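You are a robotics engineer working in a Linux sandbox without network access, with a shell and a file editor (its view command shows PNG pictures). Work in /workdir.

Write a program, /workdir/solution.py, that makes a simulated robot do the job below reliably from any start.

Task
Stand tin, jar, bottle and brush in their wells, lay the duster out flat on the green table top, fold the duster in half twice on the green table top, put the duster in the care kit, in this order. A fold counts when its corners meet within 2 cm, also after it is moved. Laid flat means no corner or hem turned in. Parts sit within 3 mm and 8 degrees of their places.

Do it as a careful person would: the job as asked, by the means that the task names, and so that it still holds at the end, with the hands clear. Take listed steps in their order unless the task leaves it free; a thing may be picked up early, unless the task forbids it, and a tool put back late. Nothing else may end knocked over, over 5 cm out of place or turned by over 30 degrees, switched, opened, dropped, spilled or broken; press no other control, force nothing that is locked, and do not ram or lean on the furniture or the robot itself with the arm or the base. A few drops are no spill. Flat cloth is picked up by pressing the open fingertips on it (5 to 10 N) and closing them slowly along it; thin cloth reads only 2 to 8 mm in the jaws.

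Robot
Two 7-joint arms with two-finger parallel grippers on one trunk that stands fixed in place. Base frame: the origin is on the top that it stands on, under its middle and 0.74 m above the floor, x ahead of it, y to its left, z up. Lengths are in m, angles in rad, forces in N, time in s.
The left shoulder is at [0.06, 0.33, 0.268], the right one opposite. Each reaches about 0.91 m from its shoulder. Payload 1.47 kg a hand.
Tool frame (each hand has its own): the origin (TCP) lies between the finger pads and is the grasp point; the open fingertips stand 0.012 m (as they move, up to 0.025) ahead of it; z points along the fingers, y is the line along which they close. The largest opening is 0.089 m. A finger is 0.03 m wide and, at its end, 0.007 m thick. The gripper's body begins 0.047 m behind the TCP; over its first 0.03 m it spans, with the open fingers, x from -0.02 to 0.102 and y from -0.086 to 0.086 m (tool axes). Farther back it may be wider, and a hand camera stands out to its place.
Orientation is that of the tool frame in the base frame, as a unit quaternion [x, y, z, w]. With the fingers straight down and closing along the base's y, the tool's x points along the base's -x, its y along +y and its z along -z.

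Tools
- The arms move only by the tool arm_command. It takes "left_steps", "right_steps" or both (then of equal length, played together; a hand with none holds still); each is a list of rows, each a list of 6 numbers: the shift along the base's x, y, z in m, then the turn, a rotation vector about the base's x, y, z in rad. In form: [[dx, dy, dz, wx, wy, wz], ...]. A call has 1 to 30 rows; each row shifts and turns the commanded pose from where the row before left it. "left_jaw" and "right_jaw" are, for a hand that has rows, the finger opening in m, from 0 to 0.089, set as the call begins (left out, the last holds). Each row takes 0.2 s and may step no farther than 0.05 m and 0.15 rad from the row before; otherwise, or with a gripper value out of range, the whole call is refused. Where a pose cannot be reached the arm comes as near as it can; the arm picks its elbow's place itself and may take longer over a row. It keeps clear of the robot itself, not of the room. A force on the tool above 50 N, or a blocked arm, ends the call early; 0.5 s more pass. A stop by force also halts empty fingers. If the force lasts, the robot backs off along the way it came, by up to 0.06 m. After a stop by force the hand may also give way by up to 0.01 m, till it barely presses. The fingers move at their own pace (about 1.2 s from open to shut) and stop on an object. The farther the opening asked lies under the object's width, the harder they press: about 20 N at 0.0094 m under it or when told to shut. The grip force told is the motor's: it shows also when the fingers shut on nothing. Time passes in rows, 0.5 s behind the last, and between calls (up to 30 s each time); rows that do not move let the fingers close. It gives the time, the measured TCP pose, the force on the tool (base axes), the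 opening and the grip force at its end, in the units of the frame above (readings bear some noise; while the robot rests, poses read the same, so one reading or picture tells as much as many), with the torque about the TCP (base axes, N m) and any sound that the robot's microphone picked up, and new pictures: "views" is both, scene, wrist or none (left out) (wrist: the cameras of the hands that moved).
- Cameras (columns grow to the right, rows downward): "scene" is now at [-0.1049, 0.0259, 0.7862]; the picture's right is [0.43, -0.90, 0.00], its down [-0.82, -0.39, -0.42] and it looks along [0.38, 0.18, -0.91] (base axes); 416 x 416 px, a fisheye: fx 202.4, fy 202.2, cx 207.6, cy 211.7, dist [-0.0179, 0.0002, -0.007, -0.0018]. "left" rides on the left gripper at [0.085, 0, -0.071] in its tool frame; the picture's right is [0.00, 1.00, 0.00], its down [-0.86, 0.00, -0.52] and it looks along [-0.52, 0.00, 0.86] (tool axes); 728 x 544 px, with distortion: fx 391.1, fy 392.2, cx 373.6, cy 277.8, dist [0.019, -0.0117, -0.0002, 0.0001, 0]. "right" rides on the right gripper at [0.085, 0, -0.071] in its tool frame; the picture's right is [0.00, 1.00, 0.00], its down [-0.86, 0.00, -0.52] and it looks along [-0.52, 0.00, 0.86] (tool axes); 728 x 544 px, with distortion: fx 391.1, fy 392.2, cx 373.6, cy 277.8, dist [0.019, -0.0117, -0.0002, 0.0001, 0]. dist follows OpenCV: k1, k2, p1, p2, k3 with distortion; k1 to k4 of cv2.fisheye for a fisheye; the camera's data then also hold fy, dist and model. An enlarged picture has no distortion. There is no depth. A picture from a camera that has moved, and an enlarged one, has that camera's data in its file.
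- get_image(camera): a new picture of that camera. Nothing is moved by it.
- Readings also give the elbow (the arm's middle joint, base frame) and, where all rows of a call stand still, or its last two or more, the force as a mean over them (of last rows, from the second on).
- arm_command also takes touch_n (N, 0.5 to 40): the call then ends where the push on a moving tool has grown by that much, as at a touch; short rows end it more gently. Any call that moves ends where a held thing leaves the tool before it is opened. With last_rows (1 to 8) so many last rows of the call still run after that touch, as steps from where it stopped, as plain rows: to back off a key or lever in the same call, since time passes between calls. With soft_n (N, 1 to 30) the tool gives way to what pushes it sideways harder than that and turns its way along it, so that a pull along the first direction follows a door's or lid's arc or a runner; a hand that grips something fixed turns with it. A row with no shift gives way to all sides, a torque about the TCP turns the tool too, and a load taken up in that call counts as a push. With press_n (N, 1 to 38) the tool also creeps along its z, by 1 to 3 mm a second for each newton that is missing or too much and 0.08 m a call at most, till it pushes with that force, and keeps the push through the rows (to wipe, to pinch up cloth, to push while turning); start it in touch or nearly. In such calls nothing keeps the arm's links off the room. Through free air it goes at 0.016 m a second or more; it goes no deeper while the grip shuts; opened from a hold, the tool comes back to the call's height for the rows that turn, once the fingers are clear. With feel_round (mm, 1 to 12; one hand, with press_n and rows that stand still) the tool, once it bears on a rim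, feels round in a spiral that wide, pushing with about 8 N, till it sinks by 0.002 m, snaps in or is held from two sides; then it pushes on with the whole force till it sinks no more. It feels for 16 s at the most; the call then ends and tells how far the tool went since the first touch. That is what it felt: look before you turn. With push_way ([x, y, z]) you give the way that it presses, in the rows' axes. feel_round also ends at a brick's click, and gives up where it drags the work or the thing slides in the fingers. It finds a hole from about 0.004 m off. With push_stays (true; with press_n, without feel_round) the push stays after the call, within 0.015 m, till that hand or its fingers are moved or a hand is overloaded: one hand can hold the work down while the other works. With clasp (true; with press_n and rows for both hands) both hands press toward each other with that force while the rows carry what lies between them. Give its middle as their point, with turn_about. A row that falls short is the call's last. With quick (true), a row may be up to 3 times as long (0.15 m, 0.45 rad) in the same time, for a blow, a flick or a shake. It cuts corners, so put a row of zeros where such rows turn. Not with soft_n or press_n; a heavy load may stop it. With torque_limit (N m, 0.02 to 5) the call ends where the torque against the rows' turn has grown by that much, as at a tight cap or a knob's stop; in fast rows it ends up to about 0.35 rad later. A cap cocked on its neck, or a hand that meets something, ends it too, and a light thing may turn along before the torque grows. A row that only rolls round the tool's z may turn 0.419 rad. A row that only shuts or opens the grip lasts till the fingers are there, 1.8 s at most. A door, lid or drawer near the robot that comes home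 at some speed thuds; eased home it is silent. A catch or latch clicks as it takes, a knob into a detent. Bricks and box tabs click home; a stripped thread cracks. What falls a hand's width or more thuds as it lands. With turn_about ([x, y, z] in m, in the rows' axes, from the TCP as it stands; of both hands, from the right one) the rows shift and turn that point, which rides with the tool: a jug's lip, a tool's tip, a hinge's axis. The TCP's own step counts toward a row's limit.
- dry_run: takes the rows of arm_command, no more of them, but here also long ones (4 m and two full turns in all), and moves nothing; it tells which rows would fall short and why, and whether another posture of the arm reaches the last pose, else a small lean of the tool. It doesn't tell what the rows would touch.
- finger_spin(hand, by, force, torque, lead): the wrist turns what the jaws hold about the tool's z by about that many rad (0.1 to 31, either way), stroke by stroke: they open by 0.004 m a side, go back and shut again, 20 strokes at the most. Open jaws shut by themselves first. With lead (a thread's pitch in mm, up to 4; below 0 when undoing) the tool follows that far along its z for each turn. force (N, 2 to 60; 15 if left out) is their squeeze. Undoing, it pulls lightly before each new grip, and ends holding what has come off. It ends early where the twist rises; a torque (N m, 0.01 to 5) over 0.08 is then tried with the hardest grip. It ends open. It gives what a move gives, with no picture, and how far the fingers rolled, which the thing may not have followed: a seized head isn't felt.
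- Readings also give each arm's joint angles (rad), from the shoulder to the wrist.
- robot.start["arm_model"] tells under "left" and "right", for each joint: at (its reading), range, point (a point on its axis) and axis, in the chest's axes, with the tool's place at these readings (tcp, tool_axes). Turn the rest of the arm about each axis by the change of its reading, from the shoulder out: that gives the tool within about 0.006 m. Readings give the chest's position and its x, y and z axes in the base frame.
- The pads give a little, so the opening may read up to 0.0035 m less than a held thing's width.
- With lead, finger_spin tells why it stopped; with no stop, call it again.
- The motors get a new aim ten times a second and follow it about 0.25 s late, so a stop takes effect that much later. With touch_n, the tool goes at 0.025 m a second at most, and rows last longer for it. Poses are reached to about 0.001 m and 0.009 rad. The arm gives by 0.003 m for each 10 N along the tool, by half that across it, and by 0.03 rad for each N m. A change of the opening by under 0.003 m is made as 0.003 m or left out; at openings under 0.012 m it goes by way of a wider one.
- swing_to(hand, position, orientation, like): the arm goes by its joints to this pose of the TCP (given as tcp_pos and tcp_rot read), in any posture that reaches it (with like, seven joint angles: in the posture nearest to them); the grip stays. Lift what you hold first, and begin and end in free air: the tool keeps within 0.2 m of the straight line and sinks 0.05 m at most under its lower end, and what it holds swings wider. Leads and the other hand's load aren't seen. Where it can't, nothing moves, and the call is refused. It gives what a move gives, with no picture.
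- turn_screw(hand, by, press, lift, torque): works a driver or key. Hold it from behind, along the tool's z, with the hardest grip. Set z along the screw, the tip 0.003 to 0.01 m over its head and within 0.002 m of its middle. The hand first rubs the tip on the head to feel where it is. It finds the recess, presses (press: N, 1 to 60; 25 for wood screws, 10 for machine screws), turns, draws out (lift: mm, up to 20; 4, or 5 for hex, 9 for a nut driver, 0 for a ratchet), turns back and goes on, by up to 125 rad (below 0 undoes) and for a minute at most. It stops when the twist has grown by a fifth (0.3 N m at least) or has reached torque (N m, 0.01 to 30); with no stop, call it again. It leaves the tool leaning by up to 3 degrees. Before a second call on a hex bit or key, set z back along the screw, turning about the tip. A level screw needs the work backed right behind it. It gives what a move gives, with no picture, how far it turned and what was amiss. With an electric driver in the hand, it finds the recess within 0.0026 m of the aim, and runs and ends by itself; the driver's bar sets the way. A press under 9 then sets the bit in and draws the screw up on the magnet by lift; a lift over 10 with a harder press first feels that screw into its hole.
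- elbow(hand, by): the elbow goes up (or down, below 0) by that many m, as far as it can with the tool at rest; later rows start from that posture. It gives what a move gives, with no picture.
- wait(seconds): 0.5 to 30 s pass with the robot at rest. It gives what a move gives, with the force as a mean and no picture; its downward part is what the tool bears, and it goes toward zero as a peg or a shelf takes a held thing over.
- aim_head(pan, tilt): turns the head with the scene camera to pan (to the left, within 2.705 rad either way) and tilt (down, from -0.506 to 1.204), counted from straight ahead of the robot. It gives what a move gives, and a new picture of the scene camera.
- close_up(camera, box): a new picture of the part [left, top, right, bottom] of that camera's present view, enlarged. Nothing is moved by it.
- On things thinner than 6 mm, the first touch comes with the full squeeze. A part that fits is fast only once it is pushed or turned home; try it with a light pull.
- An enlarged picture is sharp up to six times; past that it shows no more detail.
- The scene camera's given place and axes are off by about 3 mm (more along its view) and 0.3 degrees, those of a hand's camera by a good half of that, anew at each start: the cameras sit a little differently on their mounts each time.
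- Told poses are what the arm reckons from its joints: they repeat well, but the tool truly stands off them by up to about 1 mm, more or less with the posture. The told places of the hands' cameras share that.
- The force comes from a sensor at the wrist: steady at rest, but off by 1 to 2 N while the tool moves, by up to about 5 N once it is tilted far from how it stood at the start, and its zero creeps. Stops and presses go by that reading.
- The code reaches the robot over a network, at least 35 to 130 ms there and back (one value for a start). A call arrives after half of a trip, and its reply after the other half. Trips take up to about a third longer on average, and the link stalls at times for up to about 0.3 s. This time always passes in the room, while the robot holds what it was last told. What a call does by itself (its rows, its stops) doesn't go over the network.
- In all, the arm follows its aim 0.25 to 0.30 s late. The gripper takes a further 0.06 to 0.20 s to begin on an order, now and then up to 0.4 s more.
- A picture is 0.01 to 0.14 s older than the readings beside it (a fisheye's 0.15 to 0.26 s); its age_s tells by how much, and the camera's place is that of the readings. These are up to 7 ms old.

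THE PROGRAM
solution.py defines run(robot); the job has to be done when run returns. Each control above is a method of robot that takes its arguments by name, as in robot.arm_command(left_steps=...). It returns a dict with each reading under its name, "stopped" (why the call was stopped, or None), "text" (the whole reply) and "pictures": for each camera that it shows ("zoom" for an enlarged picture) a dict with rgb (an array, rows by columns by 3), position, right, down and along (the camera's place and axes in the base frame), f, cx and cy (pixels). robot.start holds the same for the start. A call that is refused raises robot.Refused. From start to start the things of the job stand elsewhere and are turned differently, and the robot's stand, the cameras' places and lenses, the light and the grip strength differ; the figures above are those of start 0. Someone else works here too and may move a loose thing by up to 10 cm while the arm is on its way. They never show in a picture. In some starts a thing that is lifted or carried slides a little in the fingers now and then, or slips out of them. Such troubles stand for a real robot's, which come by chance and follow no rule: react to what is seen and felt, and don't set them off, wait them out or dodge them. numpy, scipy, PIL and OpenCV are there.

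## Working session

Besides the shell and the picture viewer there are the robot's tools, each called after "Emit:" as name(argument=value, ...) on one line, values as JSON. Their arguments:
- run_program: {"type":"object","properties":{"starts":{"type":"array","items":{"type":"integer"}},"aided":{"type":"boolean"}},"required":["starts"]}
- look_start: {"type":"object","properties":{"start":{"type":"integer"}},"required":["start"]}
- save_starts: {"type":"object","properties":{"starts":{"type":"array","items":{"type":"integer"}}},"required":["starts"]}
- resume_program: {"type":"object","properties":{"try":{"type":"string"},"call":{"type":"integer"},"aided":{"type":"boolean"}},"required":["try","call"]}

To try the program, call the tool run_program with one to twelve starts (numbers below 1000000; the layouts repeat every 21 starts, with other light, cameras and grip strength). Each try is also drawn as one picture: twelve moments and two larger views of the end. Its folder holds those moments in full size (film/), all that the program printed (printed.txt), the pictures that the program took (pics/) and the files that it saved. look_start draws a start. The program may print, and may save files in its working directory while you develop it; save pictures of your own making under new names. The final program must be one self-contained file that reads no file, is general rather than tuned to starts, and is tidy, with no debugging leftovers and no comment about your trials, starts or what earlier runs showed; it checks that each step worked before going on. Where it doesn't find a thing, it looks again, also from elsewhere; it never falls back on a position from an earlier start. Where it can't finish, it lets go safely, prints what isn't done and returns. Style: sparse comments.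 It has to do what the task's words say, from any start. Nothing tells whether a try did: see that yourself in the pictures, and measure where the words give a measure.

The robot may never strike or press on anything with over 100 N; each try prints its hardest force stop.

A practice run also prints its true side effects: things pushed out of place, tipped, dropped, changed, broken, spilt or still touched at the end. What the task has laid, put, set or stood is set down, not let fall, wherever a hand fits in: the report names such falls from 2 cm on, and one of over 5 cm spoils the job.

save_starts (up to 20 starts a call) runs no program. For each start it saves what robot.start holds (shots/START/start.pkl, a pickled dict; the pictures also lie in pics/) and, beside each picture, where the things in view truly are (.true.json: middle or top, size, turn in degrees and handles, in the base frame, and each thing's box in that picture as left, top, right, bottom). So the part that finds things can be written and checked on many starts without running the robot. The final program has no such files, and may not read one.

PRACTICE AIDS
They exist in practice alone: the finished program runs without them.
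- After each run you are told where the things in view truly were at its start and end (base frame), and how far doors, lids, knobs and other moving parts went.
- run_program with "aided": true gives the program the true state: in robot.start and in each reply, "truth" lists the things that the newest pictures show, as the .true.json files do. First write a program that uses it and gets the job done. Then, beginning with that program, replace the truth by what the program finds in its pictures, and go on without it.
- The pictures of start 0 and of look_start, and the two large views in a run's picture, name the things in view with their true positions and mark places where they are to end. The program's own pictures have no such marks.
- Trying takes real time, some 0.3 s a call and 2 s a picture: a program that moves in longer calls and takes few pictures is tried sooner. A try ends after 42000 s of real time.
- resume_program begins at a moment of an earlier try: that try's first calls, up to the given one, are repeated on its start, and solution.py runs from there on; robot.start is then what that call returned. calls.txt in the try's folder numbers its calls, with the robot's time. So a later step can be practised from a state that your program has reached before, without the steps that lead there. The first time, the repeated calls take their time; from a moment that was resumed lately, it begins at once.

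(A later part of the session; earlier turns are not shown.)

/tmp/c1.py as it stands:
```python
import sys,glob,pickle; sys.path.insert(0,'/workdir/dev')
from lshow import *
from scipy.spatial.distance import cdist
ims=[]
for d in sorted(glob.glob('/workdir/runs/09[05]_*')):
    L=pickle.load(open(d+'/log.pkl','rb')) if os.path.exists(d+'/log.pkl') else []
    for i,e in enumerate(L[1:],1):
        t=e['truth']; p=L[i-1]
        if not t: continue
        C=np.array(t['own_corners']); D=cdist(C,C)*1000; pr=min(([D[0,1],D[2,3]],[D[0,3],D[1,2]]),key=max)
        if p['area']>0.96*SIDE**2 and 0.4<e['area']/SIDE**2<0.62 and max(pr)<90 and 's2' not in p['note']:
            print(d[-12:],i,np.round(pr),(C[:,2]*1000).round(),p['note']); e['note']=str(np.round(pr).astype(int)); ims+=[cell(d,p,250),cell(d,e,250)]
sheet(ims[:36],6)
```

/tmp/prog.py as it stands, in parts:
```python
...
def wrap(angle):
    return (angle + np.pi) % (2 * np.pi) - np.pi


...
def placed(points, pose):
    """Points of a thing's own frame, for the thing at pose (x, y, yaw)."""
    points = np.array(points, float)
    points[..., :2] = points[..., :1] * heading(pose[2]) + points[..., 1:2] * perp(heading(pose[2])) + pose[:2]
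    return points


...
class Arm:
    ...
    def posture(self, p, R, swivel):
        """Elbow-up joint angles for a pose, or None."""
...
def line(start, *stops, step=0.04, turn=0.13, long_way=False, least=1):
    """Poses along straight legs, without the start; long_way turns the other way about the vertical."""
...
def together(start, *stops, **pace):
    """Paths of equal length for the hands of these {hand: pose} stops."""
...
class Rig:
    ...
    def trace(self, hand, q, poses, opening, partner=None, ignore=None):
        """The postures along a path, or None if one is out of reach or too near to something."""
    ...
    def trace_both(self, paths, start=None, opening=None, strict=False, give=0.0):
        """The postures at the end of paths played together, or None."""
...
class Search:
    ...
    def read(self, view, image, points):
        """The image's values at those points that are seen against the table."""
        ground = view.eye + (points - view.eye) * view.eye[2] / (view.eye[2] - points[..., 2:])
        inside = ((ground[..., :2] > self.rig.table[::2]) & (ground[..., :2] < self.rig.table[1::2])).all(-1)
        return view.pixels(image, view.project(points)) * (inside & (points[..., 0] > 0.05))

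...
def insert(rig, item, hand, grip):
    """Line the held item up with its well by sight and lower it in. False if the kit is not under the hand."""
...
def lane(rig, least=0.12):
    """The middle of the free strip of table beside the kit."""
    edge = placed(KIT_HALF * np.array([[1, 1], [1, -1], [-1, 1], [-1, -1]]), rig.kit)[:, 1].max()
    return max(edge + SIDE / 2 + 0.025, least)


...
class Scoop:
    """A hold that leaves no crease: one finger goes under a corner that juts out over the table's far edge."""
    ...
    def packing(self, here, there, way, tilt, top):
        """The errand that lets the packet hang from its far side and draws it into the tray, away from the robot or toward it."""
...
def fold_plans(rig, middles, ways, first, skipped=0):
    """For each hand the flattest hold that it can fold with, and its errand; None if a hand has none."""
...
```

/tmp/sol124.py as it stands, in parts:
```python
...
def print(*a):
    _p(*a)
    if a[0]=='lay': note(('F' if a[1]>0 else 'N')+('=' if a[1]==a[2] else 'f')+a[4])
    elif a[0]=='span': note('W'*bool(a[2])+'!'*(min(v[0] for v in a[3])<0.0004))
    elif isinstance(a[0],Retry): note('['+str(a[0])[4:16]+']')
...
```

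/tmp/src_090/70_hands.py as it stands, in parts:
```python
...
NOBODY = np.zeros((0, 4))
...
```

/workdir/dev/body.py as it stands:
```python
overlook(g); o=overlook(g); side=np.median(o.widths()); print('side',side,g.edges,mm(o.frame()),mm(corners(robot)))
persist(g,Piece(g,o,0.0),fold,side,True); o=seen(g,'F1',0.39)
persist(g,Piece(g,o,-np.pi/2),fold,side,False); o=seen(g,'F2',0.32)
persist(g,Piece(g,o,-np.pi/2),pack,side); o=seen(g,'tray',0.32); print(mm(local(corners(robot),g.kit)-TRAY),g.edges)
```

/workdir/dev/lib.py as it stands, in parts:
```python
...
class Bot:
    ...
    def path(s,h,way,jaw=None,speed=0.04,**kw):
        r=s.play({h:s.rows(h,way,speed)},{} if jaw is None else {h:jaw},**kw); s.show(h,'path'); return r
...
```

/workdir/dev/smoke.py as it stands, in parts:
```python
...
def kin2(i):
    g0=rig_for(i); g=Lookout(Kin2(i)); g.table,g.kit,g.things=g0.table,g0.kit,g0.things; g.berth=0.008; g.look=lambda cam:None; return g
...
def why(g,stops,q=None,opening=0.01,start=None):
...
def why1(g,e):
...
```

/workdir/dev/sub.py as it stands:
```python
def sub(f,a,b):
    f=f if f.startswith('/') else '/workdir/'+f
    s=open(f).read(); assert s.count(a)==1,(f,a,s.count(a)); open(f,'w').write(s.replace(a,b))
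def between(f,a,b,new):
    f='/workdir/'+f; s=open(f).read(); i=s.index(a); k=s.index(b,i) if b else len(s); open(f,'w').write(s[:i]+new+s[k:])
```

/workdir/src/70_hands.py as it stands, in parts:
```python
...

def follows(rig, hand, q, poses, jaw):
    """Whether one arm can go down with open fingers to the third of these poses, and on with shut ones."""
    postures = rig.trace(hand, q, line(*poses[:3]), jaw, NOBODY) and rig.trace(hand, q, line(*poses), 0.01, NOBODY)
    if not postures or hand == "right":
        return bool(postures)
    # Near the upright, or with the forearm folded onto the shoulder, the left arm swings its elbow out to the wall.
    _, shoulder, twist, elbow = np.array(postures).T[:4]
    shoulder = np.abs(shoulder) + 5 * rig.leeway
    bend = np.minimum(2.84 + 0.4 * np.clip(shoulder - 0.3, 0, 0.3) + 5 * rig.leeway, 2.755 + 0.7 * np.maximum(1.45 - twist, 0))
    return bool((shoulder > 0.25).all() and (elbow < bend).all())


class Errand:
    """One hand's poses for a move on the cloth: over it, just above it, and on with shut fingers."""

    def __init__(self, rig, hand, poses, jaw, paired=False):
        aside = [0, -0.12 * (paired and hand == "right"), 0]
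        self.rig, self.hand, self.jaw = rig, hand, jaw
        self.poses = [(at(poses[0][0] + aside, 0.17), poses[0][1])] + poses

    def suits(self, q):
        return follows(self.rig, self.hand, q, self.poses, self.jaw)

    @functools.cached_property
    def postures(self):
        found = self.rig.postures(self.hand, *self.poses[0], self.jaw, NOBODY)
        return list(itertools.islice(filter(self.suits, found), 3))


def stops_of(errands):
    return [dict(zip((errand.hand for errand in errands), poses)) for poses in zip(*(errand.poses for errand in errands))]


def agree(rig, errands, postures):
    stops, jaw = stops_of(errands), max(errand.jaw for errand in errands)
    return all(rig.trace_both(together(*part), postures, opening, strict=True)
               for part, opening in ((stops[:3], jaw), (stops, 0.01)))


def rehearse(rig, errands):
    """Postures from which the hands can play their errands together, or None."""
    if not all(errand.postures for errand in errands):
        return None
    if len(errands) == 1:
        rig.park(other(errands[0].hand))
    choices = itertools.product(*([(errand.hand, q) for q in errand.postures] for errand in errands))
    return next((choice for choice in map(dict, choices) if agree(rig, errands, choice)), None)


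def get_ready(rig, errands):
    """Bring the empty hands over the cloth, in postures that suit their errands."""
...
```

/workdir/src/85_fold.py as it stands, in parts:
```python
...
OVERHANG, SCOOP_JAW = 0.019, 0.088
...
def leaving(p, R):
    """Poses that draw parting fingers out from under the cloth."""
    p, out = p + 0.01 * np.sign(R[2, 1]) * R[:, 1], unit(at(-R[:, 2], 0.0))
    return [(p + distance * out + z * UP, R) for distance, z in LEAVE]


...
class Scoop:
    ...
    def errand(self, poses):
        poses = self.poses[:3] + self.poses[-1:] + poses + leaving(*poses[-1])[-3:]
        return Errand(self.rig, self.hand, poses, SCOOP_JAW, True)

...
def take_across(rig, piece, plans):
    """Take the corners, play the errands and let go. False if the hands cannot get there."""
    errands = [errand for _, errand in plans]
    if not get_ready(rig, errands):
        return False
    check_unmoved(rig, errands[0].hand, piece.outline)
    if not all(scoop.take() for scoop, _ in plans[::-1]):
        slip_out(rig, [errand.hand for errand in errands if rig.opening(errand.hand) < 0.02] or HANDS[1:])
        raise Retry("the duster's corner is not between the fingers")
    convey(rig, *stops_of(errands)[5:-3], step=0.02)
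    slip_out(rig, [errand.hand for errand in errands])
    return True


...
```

```bash
cd /workdir && cat dev/smoke.py; cat dev/c1.py | head -80; cat dev/sub.py; cat dev/build.py; cat dev/harness.py
```

```text
import sys; sys.path.insert(0,'/workdir/dev')
import harness,pickle,glob,time,os,collections,numpy as np
src=open('/workdir/dev/fake.py').read().replace('from fit1 import *','')
harness.load(globals()); exec(src)
def outline_of(e):
    if 'mask' in e:
        o,shape=e['grid']; G=np.stack(np.meshgrid(*[np.arange(n)*CELL for n in shape],indexing='ij'),-1)+o
        return Outline(G,np.unpackbits(e['mask'])[:shape[0]*shape[1]].reshape(shape).astype(bool))
    G=plan_grid(e['rim'].mean(0),0.3,CELL); m=np.zeros(G.shape[:2],np.uint8)
    cv2.fillPoly(m,[((e['rim']-G[0,0])/CELL).round().astype(np.int32)[:,::-1]],1); return Outline(G,m>0)
def square(c,yaw,half=SIDE/2+0.002):
    G=plan_grid(c,0.25,CELL); return Outline(G,box(half)(local(G,np.r_[c,yaw])))
class Kin2(Kin):
    def out(s):
        r=super().out()
        for h in HANDS: r.update({h+'_opening':max(s.o[h],0.0015),h+'_finger_force':20,h+'_contact_force':[0,0,0]})
        return r
def kin2(i):
    g0=rig_for(i); g=Lookout(Kin2(i)); g.table,g.kit,g.things=g0.table,g0.kit,g0.things; g.berth=0.008; g.look=lambda cam:None; return g
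def logs(pat): return [(int(d.split('start')[-1])%21,e) for d in sorted(glob.glob('/workdir/runs/'+pat)) if glob.glob(d+'/log.pkl') for e in pickle.load(open(d+'/log.pkl','rb'))]
def terms(g,hand,q,opening,partner):
    arm=g.arms[hand]; upper,lower,tool=arm.spheres(q,opening); moving=np.vstack([upper[5:],lower,tool]); things=list(g.things.values())
    T=dict(wall=g.table[3]-0.005-(moving[:,1]+moving[:,3]).max(),trunk=gap(moving,TRUNK)-0.015,utrunk=gap(upper[5:],TRUNK)-0.032,partner=gap(moving,partner)-0.01,
      arms=gap(lower,partner[:ARM_BEADS])-0.018,elbows=min(gap(upper[11:],partner),gap(moving,partner[11:15]))-0.044,tool_arm=gap(tool,partner[:ARM_BEADS])-0.03,arm_tool=gap(moving[:-len(tool)],partner[ARM_BEADS:])-0.03,self=gap(np.vstack([lower[3:],tool]),upper[:9])-0.01,
      slack=(arm.slack(q)-0.04)/10,far=g.table[1]+0.19-(tool[:,0]+tool[:,3]).max(),things=gap(tool,np.vstack(things))-0.004 if things else 1,lthings=gap(lower,np.vstack(things))-0.02 if things else 1,rear=(moving[:,0]-moving[:,3]).min()+ELBOW_ROOM[hand],
      ground=(tool[:,2]-tool[:,3]*0.9-g.ground(tool)).min()+0.002,low=(lower[:,2]-lower[:,3]-g.ground(lower)).min()-0.006)
    k=min(T,key=T.get); return k,round(float(T[k]),3)
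def why(g,stops,q=None,opening=0.01,start=None):
    q=dict(q or {h:g.joints(h) for h in HANDS}); paths=together(start or {h:g.aims[h] for h in stops[0]},*stops); worst=(1,)
    for n,poses in enumerate(zip(*paths.values())):
        for h,pose in zip(paths,poses):
            q[h]=g.arms[h].advance(q[h],*pose)
            if q[h] is None: return ('unreachable',h,n,pose[0].round(3),worst)
        for h in paths:
            k,v=terms(g,h,q[h],opening,g.body(other(h),q[other(h)],opening)); worst=min(worst,(v,k,h,n,tuple(paths[h][n][0].round(3).tolist()),q[h].round(1).tolist() if k=='slack' else ''))
    return worst
def hem(o,n): return sorted(o.corners,key=lambda c:-c.point@np.array(n))[:2]
def why1(g,e):
    out=[]; arm=g.arms[e.hand]
    for q in g.postures(e.hand,*e.poses[0],e.jaw,NOBODY):
        sw=arm.swivel(q); res='ok'
        for k in range(1,len(e.poses)):
            for pose in line(e.poses[k-1],e.poses[k]):
                q=arm.advance(q,*pose)
                if q is None: res=f'unreach@{k}'; break
                n,v=terms(g,e.hand,q,e.jaw if k<3 else 0.01,NOBODY)
                if v<0: res=f'{n}@{k}'+(str(np.argmin(np.minimum(q-arm.limits[:,0],arm.limits[:,1]-q))) if n=='slack' else ''); break
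                if e.hand=='left' and not(abs(q[1])>0.25 and q[3]<2.84+0.4*np.clip(abs(q[1])-0.3,0,0.3)): res=f'q@{k}{q[[0,1,3]].round(1)}'; break
            if res!='ok': break
        out.append(f'{sw:.1f}:{res}')
    return ' '.join(out[:3])
def rect(c,yaw,half):
    G=plan_grid(c,0.25,CELL); return Outline(G,box(half)(local(G,np.r_[c,yaw])))
if __name__=='__main__':
    L=iter([e for i,e in logs('049_start4')][:8]+[logs('058_start4')[1][1]])
    def overlook(rig,*a):
        o=outline_of(next(L)); print('look',round(o.area/SIDE**2,2),(o.shortfalls()*1000).round()); return o
    t=time.time()
    try: flatten(kin2(4))
    except StopIteration: print('end')
    print(time.time()-t)
import sys; sys.path.insert(0,'/workdir/dev')
import harness,traceback,time; harness.load(globals()); exec(open('/workdir/dev/watch.py').read())
def st(g,label,*cams):
    snap(g,*(cams or ('scene',))); print(label,'n',g.robot.n,mm(corners(g.robot)),'tips',mm([tips(g,h) for h in HANDS]),mm([g.opening(h)*10 for h in HANDS]),g.robot.thing('duster')['top_z'])
_t=Scoop.take
def _take(s):
    st(s.rig,'before'); ok=_t(s); st(s.rig,f'took {s.hand} tilt {s.tilt} edge {s.rig.edge:.4f} {ok}'); return ok
Scoop.take=_take
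_s=slip_out
def slip_out(g,hands):
    _s(g,hands); st(g,'off')
_c=convey
def convey(g,*stops,step=0.03):
    for k in range(0,len(stops),3): _c(g,*stops[k:k+3],step=step); st(g,f'c{k+3}','scene','left','right')
def crease(g,o):
    q=o.frame(); far=q[np.argsort(q[:,0])[2:]]; far=far[np.argsort(-far[:,1])]
    for t in ((0.17,0.83),(0.3,0.7)):
        es=[Errand(g,h,[level(g,h,at(far[0]+u*(far[1]-far[0])-[0.025,0],z),0.0,0.07) for z in (0.06,0.02,0.06)],0.07,True) for h,u in zip(HANDS,t)]
        for e in es:
            if get_ready(g,[e]):
                descend(g,stops_of([e])[2]); press(g,[e.hand],8); st(g,'pressed'); g.shift(e.hand,0.05*UP); st(g,'lifted')
def run(robot):
    robot,g=resumed(robot); g.berth=0.008; g.cloth=np.array([[0.45,0.12]])
    import re; n=os.getcwd().split('start')[-1]
    ms=re.findall(r'## mount \[(.*?)\]',open(f'/workdir/runs/124_start{n}/trace.txt').read())
    g.mounts={h:np.array(m.split(),float)/1000 for h,m in zip(('right','left'),ms)}
    try: exec(open('/workdir/dev/body.py').read(),globals()|locals())
    except Exception: print('CRASH',traceback.format_exc()[-900:].replace('\n',' '))
def sub(f,a,b):
    f=f if f.startswith('/') else '/workdir/'+f
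    s=open(f).read(); assert s.count(a)==1,(f,a,s.count(a)); open(f,'w').write(s.replace(a,b))
def between(f,a,b,new):
    f='/workdir/'+f; s=open(f).read(); i=s.index(a); k=s.index(b,i) if b else len(s); open(f,'w').write(s[:i]+new+s[k:])
"""build.py [body.py]: writes a self-contained solution.py; with a body, wrapped in the logging of dev/."""
import sys,re; sys.path.insert(0,'/workdir/dev')
import harness
s=harness.source()
if len(sys.argv)>1:
    h=open('/workdir/dev/harness.py').read(); w=open('/workdir/dev/watch.py').read()
    spy=h[h.index('class Spy'):h.index('def rec(')]+h[h.index('def quiet'):]
    spy=re.sub(r"        if 'arm_model' not in s.start:\n.*\n","",spy)
    w=w[:w.index('def start(')].replace('harness.','')+w[w.index('def corners('):w.index('def true_pair')]+w[w.index('def mm('):]
    s+='\n\nimport os, pickle, time\nnp.set_printoptions(precision=4, suppress=True, linewidth=170)\n'+spy+w+open(sys.argv[1]).read()
open('/workdir/solution.py','w').write(s); compile(s,'solution.py','exec')
"""Loads the program from src/ and wraps the robot to log and record."""
import glob, pickle, time, sys, os
import numpy as np, cv2
np.set_printoptions(precision=4, suppress=True, linewidth=170)
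def source():
    return ''.join(open(f).read() for f in sorted(glob.glob('/workdir/src/*.py')))
def load(ns):
    src=source()
    path=os.path.abspath('prog.py') if '/runs/' in os.getcwd() else '/tmp/prog.py'
    open(path,'w').write(src)
    exec(compile(src,path,'exec'),ns)
class Spy:
    def __init__(s,robot,loud=False):
        s.loud=loud; s.robot=robot; s.Refused=robot.Refused; s.start=dict(robot.start); s.n=0; s.t0=time.time(); s.tag=''; s.truth=s.start.get('truth'); s.last=s.start; s.k=0
        if 'arm_model' not in s.start:
            s.start['arm_model']=pickle.load(open('/workdir/shots/0/start.pkl','rb'))['arm_model']
        os.makedirs('rec',exist_ok=True)
    def __getattr__(s,name):
        def f(**kw):
            try: r=getattr(s.robot,name)(**kw)
            except s.Refused as e:
                open('trace.txt','a').write(f'   REFUSED {name} {str(e)[:300]}\n'); raise
            s.n+=1; s.last={**s.last,**r}
            if r.get('truth'): s.truth=r['truth']
            extra=[l for l in r['text'].split('\n') if not l.startswith(('clock','left_','right_','chest','head','hardest','stops so','left joints','right joints'))]
            hs=[h for h in('left','right') if h+'_steps' in kw or kw.get('hand')==h]
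            opts={k:(round(v,4) if isinstance(v,float) else v) for k,v in kw.items() if k not in('left_steps','right_steps','like','position','orientation','hand','box')}
            msg=f"[{s.n} t={r.get('clock')} {time.time()-s.t0:.0f}s] {name} {opts}"
            for h in hs:
                if h+'_tcp_pos' in r: msg+=f" {h[0].upper()} n={len(kw.get(h+'_steps',[]))} p={r[h+'_tcp_pos']} F={r[h+'_contact_force']} o={r[h+'_opening']}/{r[h+'_finger_force']}"
            if extra and name not in('get_image','close_up'): msg+='\n      > '+' | '.join(extra).replace("the force on the tool changed by as much as was asked; the commanded pose now lies on the row's line, as far along as the tool got","touch")[:400]
            for c,p in r.get('pictures',{}).items():
                s.k+=1; fn=f'rec/{s.n:03d}_{c}'
                cv2.imwrite(fn+'.png',p['rgb'][...,::-1])
                pickle.dump(({k:v for k,v in p.items() if k!='rgb'},{k:v for k,v in s.last.items() if k not in('pictures','text','arm_model')},s.tag),open(fn+'.pkl','wb'))
                for t in r.get('truth',[]):
                    if t['name']=='duster' and s.tag.startswith('cloth'): msg+=f"\n      cloth {t['own_corners']} open {t['lies_open']} top {t['top_z']} "+str({k:v for k,v in t.items() if k not in('own_corners','lies_open','top_z','name','corners','centre','box')})
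            (print(msg,flush=True) if s.loud else 0); open('trace.txt','a').write(msg+'\n'+''.join(f"      q{h[0]} {r.get(h+'_joint angles')}\n" for h in hs))
            return r
        return f
    def thing(s,name):
        return next(t for t in s.truth if name in t['name'])
def rec(fn):
    p,st,tag=pickle.load(open(fn[:-4]+'.pkl','rb')); p['rgb']=np.ascontiguousarray(cv2.imread(fn[:-4]+'.png')[...,::-1]); return p,st,tag
def quiet(ns):
    def p(*a): open('trace.txt','a').write('## '+' '.join(str(x) for x in a)+'\n')
    ns['print']=p
```

```bash
cd /workdir && cat > /tmp/e.py <<'EOF'
import sys; sys.path.insert(0,'/workdir/dev')
from sub import *
between('src/70_hands.py','def follows(','def rehearse(','''class Errand:
    """One hand's poses for a move on the cloth: over it, just above it, and on with shut fingers.
    The entry is the way that the open fingers take from just above it."""

    def __init__(self, rig, hand, poses, jaw, paired=False, entry=None):
        aside = [0, -0.12 * (paired and hand == "right"), 0]
        self.rig, self.hand, self.jaw = rig, hand, jaw
        self.poses = [(at(poses[0][0] + aside, 0.17), poses[0][1])] + poses
        self.entry = self.poses[:2] + (entry or poses[1:2])

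    def suits(self, q):
        """Whether the arm can play the errand from this posture."""
        rig, hand = self.rig, self.hand
        postures = rig.trace(hand, q, line(*self.entry), self.jaw, NOBODY) and rig.trace(hand, q, line(*self.poses), 0.01, NOBODY)
        if not postures or hand == "right":
            return bool(postures)
        # Near the upright, or with the forearm folded onto the shoulder, the left arm swings its elbow out to the wall.
        _, shoulder, twist, elbow = np.array(postures).T[:4]
        shoulder = np.abs(shoulder) + 5 * rig.leeway
        bend = np.minimum(2.84 + 0.4 * np.clip(shoulder - 0.3, 0, 0.3) + 5 * rig.leeway, 2.755 + 0.7 * np.maximum(1.45 - twist, 0))
        return bool((shoulder > 0.25).all() and (elbow < bend).all())

    @functools.cached_property
    def postures(self):
        found = self.rig.postures(self.hand, *self.poses[0], self.jaw, NOBODY)
        return list(itertools.islice(filter(self.suits, found), 3))


def stops_of(errands, part="poses"):
    return [dict(zip((errand.hand for errand in errands), poses)) for poses in zip(*(getattr(errand, part) for errand in errands))]


def agree(rig, errands, postures):
    return all(rig.trace_both(together(*stops_of(errands, part)), postures, opening, strict=True)
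               for part, opening in (("entry", max(errand.jaw for errand in errands)), ("poses", 0.01)))


''')
sub('src/85_fold.py','''        poses = self.poses[:3] + self.poses[-1:] + poses + leaving(*poses[-1])[-3:]
        return Errand(self.rig, self.hand, poses, SCOOP_JAW, True)''','''        poses = [self.poses[0], self.poses[-1]] + poses + leaving(*poses[-1])[-3:]
        return Errand(self.rig, self.hand, poses, SCOOP_JAW, True, self.poses[1:3])''')
sub('src/85_fold.py','stops_of(errands)[5:-3]','stops_of(errands)[3:-3]')
EOF
python /tmp/e.py; grep -n "follows" src/*.py dev/*.py | head; (timeout 500 python dev/k7.py 2 20 0 3 5 > /tmp/a.txt 2>&1 &  timeout 500 python dev/k7.py 1 7 19 4 6 > /tmp/b.txt 2>&1; wait); cat /tmp/a.txt /tmp/b.txt
```

```text
src/50_lookout.py:64:        """The kit's pose as this view has it, or None; the known pose follows."""
src/70_hands.py:149:    """Undo a pinch: press, and part the fingers while each hand follows its way by half of that. A pull takes up slack."""
src/85_fold.py:86:        # Outward, ahead, up and the opening: the finger follows a drooping corner out as it lifts it.
2 F1 2 the hands cannot get at the duster's corners 38 1 33
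20 F1 20 the hands cannot get at the duster's corners 64 3 21
0 F1 0 the hands cannot get at the duster's corners 42 4 13
3 F1 3 the hands cannot get at the duster's corners 38 3 15
5 F1 5 the hands cannot get at the duster's corners 50 4 21
1 F1 1 the hands cannot get at the duster's corners 39 4 20
7 F1 7 the hands cannot get at the duster's corners 37 3 20
19 F1 19 the hands cannot get at the duster's corners 39 2 36
4 F1 4 the hands cannot get at the duster's corners 43 4 14
6 F1 6 the hands cannot get at the duster's corners 60 5 18
```

```bash
cd /workdir && cat > /tmp/t.py <<'EOF'
exec(open('/workdir/dev/smoke.py').read().split("if __name__")[0])
side=0.289
for i in map(int,sys.argv[1:]):
    g=kin2(i); g.edges=[0.5485 if i in (1,8,17,19) else 0.5985]
    for dy in (0.02,0,0.04):
        y=lane(g)-dy
        middles = np.array([[g.edge + OVERHANG - side / 2, y+sign * side / 4] for sign in (1, -1)])
        for sk in (0,3,5):
            plans=fold_plans(g,middles,np.eye(2)[[0,0]],False,sk)
            if not plans: print(i,dy,sk,'none'); continue
            es=[e for _,e in plans]
            for ch in list(itertools.product(*([(e.hand,q) for q in e.postures] for e in es)))[:2]:
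                r=[]
                for part,op in (('entry',0.088),('poses',0.01)):
                    st=stops_of(es,part); r.append(why(g,st[1:],dict(ch),op,st[0]))
                print(i,dy,sk,[s.tilt for s,_ in plans],r)
EOF
python /tmp/t.py 2 0
```

```text
2 0.02 0 [0.8, 0.8] [(-0.024, 'partner', 'left', 8, (0.616, 0.127, 0.0), ''), (0.001, 'ground', 'right', 49, (0.335, 0.034, 0.032), '')]
2 0.02 0 [0.8, 0.8] [(-0.024, 'partner', 'left', 8, (0.616, 0.127, 0.0), ''), (0.001, 'ground', 'right', 49, (0.335, 0.034, 0.032), '')]
2 0.02 3 [0.7, 0.7] [(-0.035, 'partner', 'left', 8, (0.615, 0.123, -0.002), ''), (0.007, 'ground', 'right', 41, (0.338, 0.035, 0.032), '')]
2 0.02 3 [0.7, 0.7] [(-0.035, 'partner', 'left', 8, (0.615, 0.123, -0.002), ''), (0.007, 'ground', 'right', 41, (0.338, 0.035, 0.032), '')]
2 0.02 5 [0.55, 0.56] [(-0.041, 'partner', 'left', 7, (0.614, 0.117, -0.0), ''), (0.01, 'ground', 'left', 36, (0.34, 0.159, 0.036), '')]
2 0.02 5 [0.55, 0.56] [(-0.041, 'partner', 'left', 7, (0.614, 0.117, -0.0), ''), (0.01, 'ground', 'left', 36, (0.34, 0.159, 0.036), '')]
2 0 0 [0.8, 0.8] [(-0.024, 'partner', 'left', 8, (0.616, 0.147, 0.0), ''), (0.006, 'ground', 'left', 47, (0.337, 0.186, 0.031), '')]
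2 0 0 [0.8, 0.8] [(-0.024, 'partner', 'left', 8, (0.616, 0.147, 0.0), ''), (0.006, 'ground', 'left', 47, (0.337, 0.186, 0.031), '')]
2 0 3 [0.7, 0.7] [(-0.035, 'partner', 'left', 8, (0.615, 0.143, -0.002), ''), (0.007, 'ground', 'right', 41, (0.338, 0.055, 0.032), '')]
2 0 3 [0.7, 0.7] [(-0.035, 'partner', 'left', 8, (0.615, 0.143, -0.002), ''), (0.007, 'ground', 'right', 41, (0.338, 0.055, 0.032), '')]
2 0 5 [0.55, 0.56] [(-0.041, 'partner', 'left', 7, (0.614, 0.137, -0.0), ''), (0.01, 'ground', 'left', 36, (0.34, 0.179, 0.036), '')]
2 0 5 [0.55, 0.56] [(-0.041, 'partner', 'left', 7, (0.614, 0.137, -0.0), ''), (0.01, 'ground', 'left', 36, (0.34, 0.179, 0.036), '')]
2 0.04 0 [0.8, 0.8] [(-0.024, 'partner', 'left', 8, (0.616, 0.107, 0.0), ''), (0.006, 'ground', 'left', 47, (0.337, 0.146, 0.031), '')]
2 0.04 0 [0.8, 0.8] [(-0.024, 'partner', 'left', 8, (0.616, 0.107, 0.0), ''), (0.006, 'ground', 'left', 47, (0.337, 0.146, 0.031), '')]
2 0.04 3 [0.7, 0.7] [(-0.035, 'partner', 'left', 8, (0.615, 0.103, -0.002), ''), (0.007, 'ground', 'right', 41, (0.338, 0.015, 0.032), '')]
2 0.04 3 [0.7, 0.7] [(-0.035, 'partner', 'left', 8, (0.615, 0.103, -0.002), ''), (0.007, 'ground', 'right', 41, (0.338, 0.015, 0.032), '')]
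2 0.04 5 [0.55, 0.56] [(-0.041, 'partner', 'left', 7, (0.614, 0.097, -0.0), ''), (0.01, 'ground', 'left', 36, (0.34, 0.139, 0.036), '')]
2 0.04 5 [0.55, 0.56] [(-0.041, 'partner', 'left', 7, (0.614, 0.097, -0.0), ''), (0.01, 'ground', 'left', 36, (0.34, 0.139, 0.036), '')]
0 0.02 0 [0.8, 0.8] [(-0.024, 'partner', 'left', 8, (0.616, 0.127, 0.0), ''), (0.006, 'ground', 'left', 47, (0.337, 0.166, 0.031), '')]
0 0.02 0 [0.8, 0.8] [(-0.024, 'partner', 'left', 8, (0.616, 0.127, 0.0), ''), (0.006, 'ground', 'left', 47, (0.337, 0.166, 0.031), '')]
0 0.02 3 [0.7, 0.7] [(-0.035, 'partner', 'left', 8, (0.615, 0.123, -0.002), ''), (0.007, 'ground', 'right', 41, (0.338, 0.035, 0.032), '')]
0 0.02 3 [0.7, 0.7] [(-0.035, 'partner', 'left', 8, (0.615, 0.123, -0.002), ''), (0.007, 'ground', 'right', 41, (0.338, 0.035, 0.032), '')]
0 0.02 5 [0.55, 0.56] [(-0.041, 'partner', 'left', 7, (0.614, 0.117, -0.0), ''), (0.01, 'ground', 'left', 36, (0.34, 0.159, 0.036), '')]
0 0.02 5 [0.55, 0.56] [(-0.041, 'partner', 'left', 7, (0.614, 0.117, -0.0), ''), (0.01, 'ground', 'left', 36, (0.34, 0.159, 0.036), '')]
0 0 0 [0.8, 0.8] [(-0.024, 'partner', 'left', 8, (0.616, 0.147, 0.0), ''), (0.006, 'ground', 'left', 47, (0.337, 0.186, 0.031), '')]
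0 0 0 [0.8, 0.8] [(-0.024, 'partner', 'left', 8, (0.616, 0.147, 0.0), ''), (0.006, 'ground', 'left', 47, (0.337, 0.186, 0.031), '')]
0 0 3 [0.7, 0.7] [(-0.035, 'partner', 'left', 8, (0.615, 0.143, -0.002), ''), (0.007, 'ground', 'right', 41, (0.338, 0.055, 0.032), '')]
0 0 3 [0.7, 0.7] [(-0.035, 'partner', 'left', 8, (0.615, 0.143, -0.002), ''), (0.007, 'ground', 'right', 41, (0.338, 0.055, 0.032), '')]
0 0 5 [0.55, 0.56] [(-0.041, 'partner', 'left', 7, (0.614, 0.137, -0.0), ''), (0.01, 'ground', 'left', 36, (0.34, 0.179, 0.036), '')]
0 0 5 [0.55, 0.56] [(-0.041, 'partner', 'left', 7, (0.614, 0.137, -0.0), ''), (0.01, 'ground', 'left', 36, (0.34, 0.179, 0.036), '')]
0 0.04 0 [0.8, 0.8] [(-0.024, 'partner', 'left', 8, (0.616, 0.107, 0.0), ''), (0.006, 'ground', 'left', 47, (0.337, 0.146, 0.031), '')]
0 0.04 0 [0.8, 0.8] [(-0.024, 'partner', 'left', 8, (0.616, 0.107, 0.0), ''), (0.006, 'ground', 'left', 47, (0.337, 0.146, 0.031), '')]
0 0.04 3 [0.7, 0.7] [(-0.035, 'partner', 'left', 8, (0.615, 0.103, -0.002), ''), (0.007, 'ground', 'right', 41, (0.338, 0.015, 0.032), '')]
0 0.04 3 [0.7, 0.7] [(-0.035, 'partner', 'left', 8, (0.615, 0.103, -0.002), ''), (0.007, 'ground', 'right', 41, (0.338, 0.015, 0.032), '')]
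0 0.04 5 [0.55, 0.56] [(-0.041, 'partner', 'left', 7, (0.614, 0.097, -0.0), ''), (0.01, 'ground', 'left', 36, (0.34, 0.139, 0.036), '')]
0 0.04 5 [0.55, 0.56] [(-0.041, 'partner', 'left', 7, (0.614, 0.097, -0.0), ''), (0.01, 'ground', 'left', 36, (0.34, 0.139, 0.036), '')]
```

```bash
cd /workdir && cat > /tmp/e.py <<'EOF'
import sys; sys.path.insert(0,'/workdir/dev')
from sub import *
between('src/70_hands.py','def stops_of(','def rehearse(','''def stops_of(errands):
    return [dict(zip((errand.hand for errand in errands), poses)) for poses in zip(*(errand.poses for errand in errands))]


def agree(rig, errands, postures):
    stops, jaw = stops_of(errands), max(errand.jaw for errand in errands)
    return all(rig.trace_both(together(*part), postures, opening, strict=True)
               for part, opening in ((stops[:3], jaw), (stops, 0.01)))


''')
EOF
python /tmp/e.py; (timeout 550 python dev/k7.py 2 20 0 3 5 9 10 11 12 13 > /tmp/a.txt 2>&1 &  timeout 550 python dev/k7.py 1 7 19 4 6 14 15 16 17 18 8 > /tmp/b.txt 2>&1; wait); cat /tmp/a.txt /tmp/b.txt
```

```text
2 F1 F2 packed 84 1 35
20 F1 F2 packed 110 3 22
0 F1 F2 packed 91 5 15
3 F1 F2 packed 88 6 17
5 F1 F2 packed 97 4 22
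9 F1 F2 packed 118 3 20
10 F1 F2 packed 94 7 19
11 F1 F2 packed 92 6 16
12 F1 F2 packed 88 2 21
13 F1 F2 packed 113 3 20
1 F1 F2 packed 86 5 26
7 F1 F2 7 the hands cannot take the duster to the kit 69 6 23
19 F1 F2 packed 87 4 36
4 F1 F2 packed 92 5 16
6 F1 F2 packed 111 6 19
14 F1 F2 packed 88 4 30
15 F1 F2 packed 104 4 24
16 F1 F2 packed 109 5 17
17 F1 F2 packed 85 6 14
18 F1 F2 packed 113 5 17
8 F1 F2 packed 90 6 27
```

```bash
cd /workdir && cat > /tmp/t2.py <<'EOF'
exec(open('/workdir/dev/smoke.py').read().split("if __name__")[0])
side=0.289
for i in map(int,sys.argv[1:]):
    g=kin2(i); g.edges=[0.5485 if i in (1,8,17,19) else 0.5985]
    y=lane(g)-0.02; print(i,g.kit,g.table)
    middles = np.array([[g.edge + OVERHANG - side / 4, y+sign * side / 4] for sign in (1, -1)])
    here, there = np.r_[middles.mean(0), 0], np.r_[placed(TRAY, g.kit), wrap(4 * g.kit[2]) / 4]
    scoops = [Scoop(g, hand, middle, np.array([1.,0]), 0.8, aside=0.02) for hand, middle in zip(HANDS, middles)]
    for (tilt,top),way in itertools.product(((0.58, 0.024), (0.5, 0.02), (0.4, 0.02)), (1, -1)):
        es=[s.packing(here,there,way,tilt,top) for s in scoops]
        if not all(e.postures for e in es): print(tilt,way,[why1(g,e) for e in es if not e.postures]); continue
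        ch=list(itertools.product(*([(e.hand,q) for q in e.postures] for e in es)))
        print(tilt,way,max((why(g,stops_of(es)[1:],dict(c),0.01,stops_of(es)[0]) for c in ch),key=lambda r:r[0] if r[0]!='unreachable' else -1))
EOF
python /tmp/t2.py 7 10
```

```text
7 [ 0.455  -0.215  -1.7279] [-0.095  0.595 -0.13   0.48 ]
0.58 1 ['0.8:things@15 1.0:things@15 0.5:things@15', '-0.0:ok -0.3:ok 0.3:ok']
0.58 -1 ['-0.0:slack@136 -0.3:ok 0.3:slack@146']
0.5 1 ['0.8:things@15 1.0:things@15 0.5:things@15', '-0.0:ok -0.3:ok 0.3:ok']
0.5 -1 ['-0.0:slack@136 -0.3:ok 0.3:slack@146']
0.4 1 ['-0.0:ok -0.3:ok 0.3:ok']
0.4 -1 ['-0.0:slack@146 -0.3:ok 0.3:slack@156']
10 [ 0.435  -0.262  -1.7104] [-0.095  0.6   -0.315  0.485]
0.58 1 ['0.8:things@15 1.0:things@15 0.5:things@15', '-0.0:ok -0.3:ok 0.3:ok']
0.58 -1 (0.005, 'things', 'left', 60, (0.366, -0.241, 0.044), '')
0.5 1 ['0.8:things@15 1.0:things@15 0.5:things@15', '-0.0:ok -0.3:ok 0.3:ok']
0.5 -1 (0.005, 'ground', 'left', 59, (0.365, -0.243, 0.041), '')
0.4 1 ['0.8:slack@156 1.0:slack@156 0.5:slack@156', '-0.0:ok -0.3:ok 0.3:ok']
0.4 -1 ['0.8:unreach@9 1.0:unreach@9 0.5:unreach@9']
```

```bash
cd /workdir && cp dev/c1.py solution.py
```

```text
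(no output)
```

Emit:
resume_program(try="124_start167", call=253, aided=true)

```text
start 167: the program ran to its end; ended at 704 s after 159 calls; force stops 0; side effects: none; picture: runs/135_start167/film.png
truly, at the start (base frame, m): care kit middle [0.439, -0.25, 0.015], turned 90.0 degrees; horsehair brush middle [0.227, -0.175, 0.018], turned 78.0 degrees; balm tin middle [0.085, -0.199, 0.014], turned 5.0 degrees; wax jar middle [0.181, -0.094, 0.021], turned -176.0 degrees; duster middle [0.387, 0.139, 0.017], its own corners [[0.413, 0.011, 0.009], [0.415, 0.134, 0.001], [0.278, 0.179, 0.001], [0.46, 0.147, 0.001]], 25% lying open; green table top top [0.25, 0.012, 0.0], turned 0.0 degrees; care kit top [0.439, -0.2, 0.005], turned 90.0 degrees
truly, at the end (base frame, m): care kit middle [0.439, -0.25, 0.015], turned 90.0 degrees; horsehair brush middle [0.437, -0.348, 0.03], turned 180.0 degrees; balm tin middle [0.501, -0.337, 0.026], turned -8.0 degrees; wax jar middle [0.374, -0.327, 0.033], turned 121.0 degrees; lotion bottle middle [0.372, -0.373, 0.054], turned 162.0 degrees; duster middle [0.55, 0.09, 0.004], its own corners [[0.618, 0.031, -0.003], [0.622, 0.031, 0.007], [0.627, 0.028, 0.008], [0.617, 0.038, -0.009]], 25% lying open; green table top top [0.25, 0.012, 0.0], turned 0.0 degrees; care kit top [0.439, -0.2, 0.005], turned 90.0 degrees
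```

```bash
cd /workdir && grep '^## ' runs/135_*/trace.txt | cut -c1-330; tail -30 runs/135_*/trace.txt | cut -c1-250
```

```text
## look n=2 area 0.993 sides [285 285 279 289] 0.96 (array([ 6., -3.,  5.,  2.]), array([280., 284.]), array([292., 292.]))
## look n=4 area 0.996 sides [286 285 279 290] 0.96 (array([ 6., -2.,  6.,  3.]), array([282., 285.]), array([292., 292.]))
## side 0.28749999999899367 [np.float64(0.5975), np.float64(0.597)] [[281,277],[277,-14],[564,-19],[577,264]] [[577,263,1],[561,-20,1],[273,-16,2],[283,270,1]]
## look n=14 area 1.012 sides [286 287 284 292] 0.97 (array([ 3., -2.,  6.,  4.]), array([290., 285.]), array([293., 289.]))
## look n=24 area 1.001 sides [285 282 284 288] 0.97 (array([ 4., -2., 11.,  6.]), array([283., 285.]), array([292., 290.]))
## look n=36 area 1.001 sides [285 278 285 287] 0.97 (array([ 4., -3., 12.,  6.]), array([282., 287.]), array([290., 292.]))
## before n 41 [[623,237,-8],[611,-51,-7],[323,-48,2],[330,239,1]] tips [[612,219,63],[613,-30,63]] [887,880] 0.007
## took right tilt 0.8 edge 0.5975 True n 47 [[623,237,-8],[607,-45,21],[323,-48,2],[330,239,1]] tips [[612,219,63],[617,-25,4]] [887,15] 0.021
## before n 48 [[623,237,-8],[607,-45,21],[323,-48,2],[330,239,1]] tips [[612,219,63],[617,-25,4]] [887,15] 0.021
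## took left tilt 0.8 edge 0.5975 True n 54 [[620,232,23],[607,-45,21],[323,-48,2],[330,239,1]] tips [[618,214,5],[617,-25,4]] [15,15] 0.023
## c3 n 58 [[562,228,103],[550,-44,97],[323,-48,2],[329,239,1]] tips [[559,208,87],[557,-17,90]] [15,15] 0.103
## c6 n 62 [[480,227,157],[472,-40,148],[323,-48,2],[328,239,1]] tips [[477,205,142],[472,-12,148]] [15,15] 0.157
## c9 n 66 [[400,229,106],[396,-38,101],[322,-48,2],[328,239,1]] tips [[395,210,88],[385,-13,92]] [15,15] 0.106
## c12 n 70 [[344,237,33],[342,-37,27],[320,-48,1],[326,239,1]] tips [[337,219,13],[325,-20,13]] [15,15] 0.033
## off n 72 [[329,245,1],[327,-46,10],[320,-49,2],[326,239,1]] tips [[349,243,99],[337,-44,98]] [215,215] 0.012
## look n=81 area 0.519 sides [291 142 296 141] 0.5 
## F1[148,300] 03:7/7[3,6,0] 12:8/11[7,3,8] top 0.012
## look n=93 area 0.515 sides [292 141 289 139] 0.49 
## before n 100 [[330,23,1],[621,31,1],[622,24,-5],[335,21,1]] tips [[613,172,63],[613,30,63]] [887,885] 0.011
## took right tilt 0.8 edge 0.5975 True n 106 [[330,23,1],[620,35,24],[622,33,25],[335,21,1]] tips [[613,172,63],[617,55,5]] [887,20] 0.025
## before n 107 [[330,23,1],[620,35,24],[622,33,25],[335,21,1]] tips [[613,172,63],[617,55,5]] [887,20] 0.025
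## took left tilt 0.8 edge 0.5975 True n 113 [[332,24,1],[620,35,24],[622,33,25],[337,22,1]] tips [[618,145,7],[617,55,5]] [20,20] 0.025
## c3 n 117 [[332,24,1],[568,32,106],[571,31,109],[337,22,1]] tips [[566,145,89],[566,55,92]] [20,20] 0.109
## c6 n 121 [[332,24,1],[481,28,152],[482,28,157],[337,22,1]] tips [[478,143,142],[478,54,142]] [20,20] 0.157
## c9 n 125 [[331,24,1],[394,29,109],[393,30,114],[337,22,1]] tips [[390,142,94],[390,50,94]] [20,20] 0.114
## c12 n 129 [[332,24,3],[346,25,31],[341,24,35],[339,22,1]] tips [[338,144,15],[338,46,15]] [20,20] 0.035
## off n 131 [[332,22,1],[331,20,10],[327,15,11],[339,21,1]] tips [[347,170,102],[349,20,102]] [220,220] 0.025
## look n=136 area 0.259 sides [142 138 141 148] 0.24 
## F2[145,155] 13/17 [[0,2,1],[-1,1,10],[-5,-5,11],[7,2,1]] top 0.025
## look n=151 area 0.262 sides [148 128 155 139] 0.25 
## the hands cannot take the duster to the kit
## look n=155 area 0.261 sides [147 129 154 140] 0.25 
## the hands cannot take the duster to the kit
## look n=157 area 0.261 sides [147 128 154 140] 0.25 
## the hands cannot take the duster to the kit
## look n=159 area 0.261 sides [145 129 154 139] 0.25 
## CRASH Traceback (most recent call last):   File "solution.py", line 27, in run     try: exec(open('/workdir/dev/body.py').read(),globals()|locals())          ~~~~^^^^^^^^^^^^^^^^^^^^^^^^^^^^^^^^^^^^^^^^^^^^^^^^^^^^^^^^   File "<string>", line 4, in <module>   File "/workdir/runs/135_start167/prog.py", line 2380, in persist   
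[149 t=663.9 407s] arm_command {} L n=4 p=[0.5443, 0.0966, 0.0761] F=[-0.1, -0.2, 0.0] o=0.08/0.1
      ql [-1.669, -0.941, 1.883, 1.878, 1.007, 1.14, -0.126]
[150 t=666.5 409s] arm_command {'left_jaw': 0.089} L n=6 p=[0.4531, 0.0957, 0.2262] F=[-0.5, -0.1, 0.4] o=0.0887/0.1
      ql [-0.808, -0.974, 1.232, 2.367, 0.958, 0.941, -0.084]
[151 t=None 410s] get_image {'camera': 'left'}
      cloth [[0.618, 0.031, -0.003], [0.622, 0.031, 0.007], [0.627, 0.028, 0.008], [0.617, 0.038, -0.009]] open 0.25 top 0.024 {}
## look n=151 area 0.262 sides [148 128 155 139] 0.25 
## the hands cannot take the duster to the kit
[152 t=678.3 427s] arm_command {'right_jaw': 0.04} R n=1 p=[0.3294, -0.3854, 0.3296] F=[0.0, 0.2, 0.4] o=0.04/0.0
      qr [-2.592, 1.19, 2.697, 2.576, -0.518, 1.377, 0.319]
[153 t=679.3 428s] arm_command {} R n=1 p=[0.3498, -0.3851, 0.3295] F=[-0.3, -0.1, 0.4] o=0.04/0.1
      qr [-2.559, 1.119, 2.658, 2.545, -0.538, 1.33, 0.328]
[154 t=680.9 429s] arm_command {'left_jaw': 0.089} L n=1 p=[0.4507, 0.0951, 0.227] F=[-0.6, -0.3, 0.5] o=0.0887/0.2
      ql [-0.799, -0.977, 1.227, 2.37, 0.956, 0.946, -0.08]
[155 t=None 430s] get_image {'camera': 'left'}
      cloth [[0.618, 0.031, -0.003], [0.622, 0.031, 0.007], [0.627, 0.028, 0.008], [0.617, 0.038, -0.009]] open 0.25 top 0.024 {}
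## look n=155 area 0.261 sides [147 129 154 140] 0.25 
## the hands cannot take the duster to the kit
[156 t=692.6 447s] arm_command {'left_jaw': 0.089} L n=1 p=[0.4515, 0.0949, 0.2269] F=[-0.7, 0.1, 0.4] o=0.0887/0.0
      ql [-0.803, -0.977, 1.229, 2.368, 0.955, 0.946, -0.079]
[157 t=None 448s] get_image {'camera': 'left'}
      cloth [[0.618, 0.031, -0.003], [0.622, 0.031, 0.007], [0.627, 0.028, 0.008], [0.617, 0.038, -0.009]] open 0.25 top 0.024 {}
## look n=157 area 0.261 sides [147 128 154 140] 0.25 
## the hands cannot take the duster to the kit
[158 t=704.3 465s] arm_command {'left_jaw': 0.089} L n=1 p=[0.4512, 0.0959, 0.2258] F=[-0.6, -0.2, 0.5] o=0.0887/0.1
      ql [-0.803, -0.976, 1.23, 2.372, 0.958, 0.941, -0.082]
[159 t=None 466s] get_image {'camera': 'left'}
      cloth [[0.618, 0.031, -0.003], [0.622, 0.031, 0.007], [0.627, 0.028, 0.008], [0.617, 0.038, -0.009]] open 0.25 top 0.024 {}
## look n=159 area 0.261 sides [145 129 154 139] 0.25 
## CRASH Traceback (most recent call last):   File "solution.py", line 27, in run     try: exec(open('/workdir/dev/body.py').read(),globals()|locals())          ~~~~^^^^^^^^^^^^^^^^^^^^^^^^^^^^^^^^^^^^^^^^^^^^^^^^^^^^^^^^   File "<string>", line 4, i
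```

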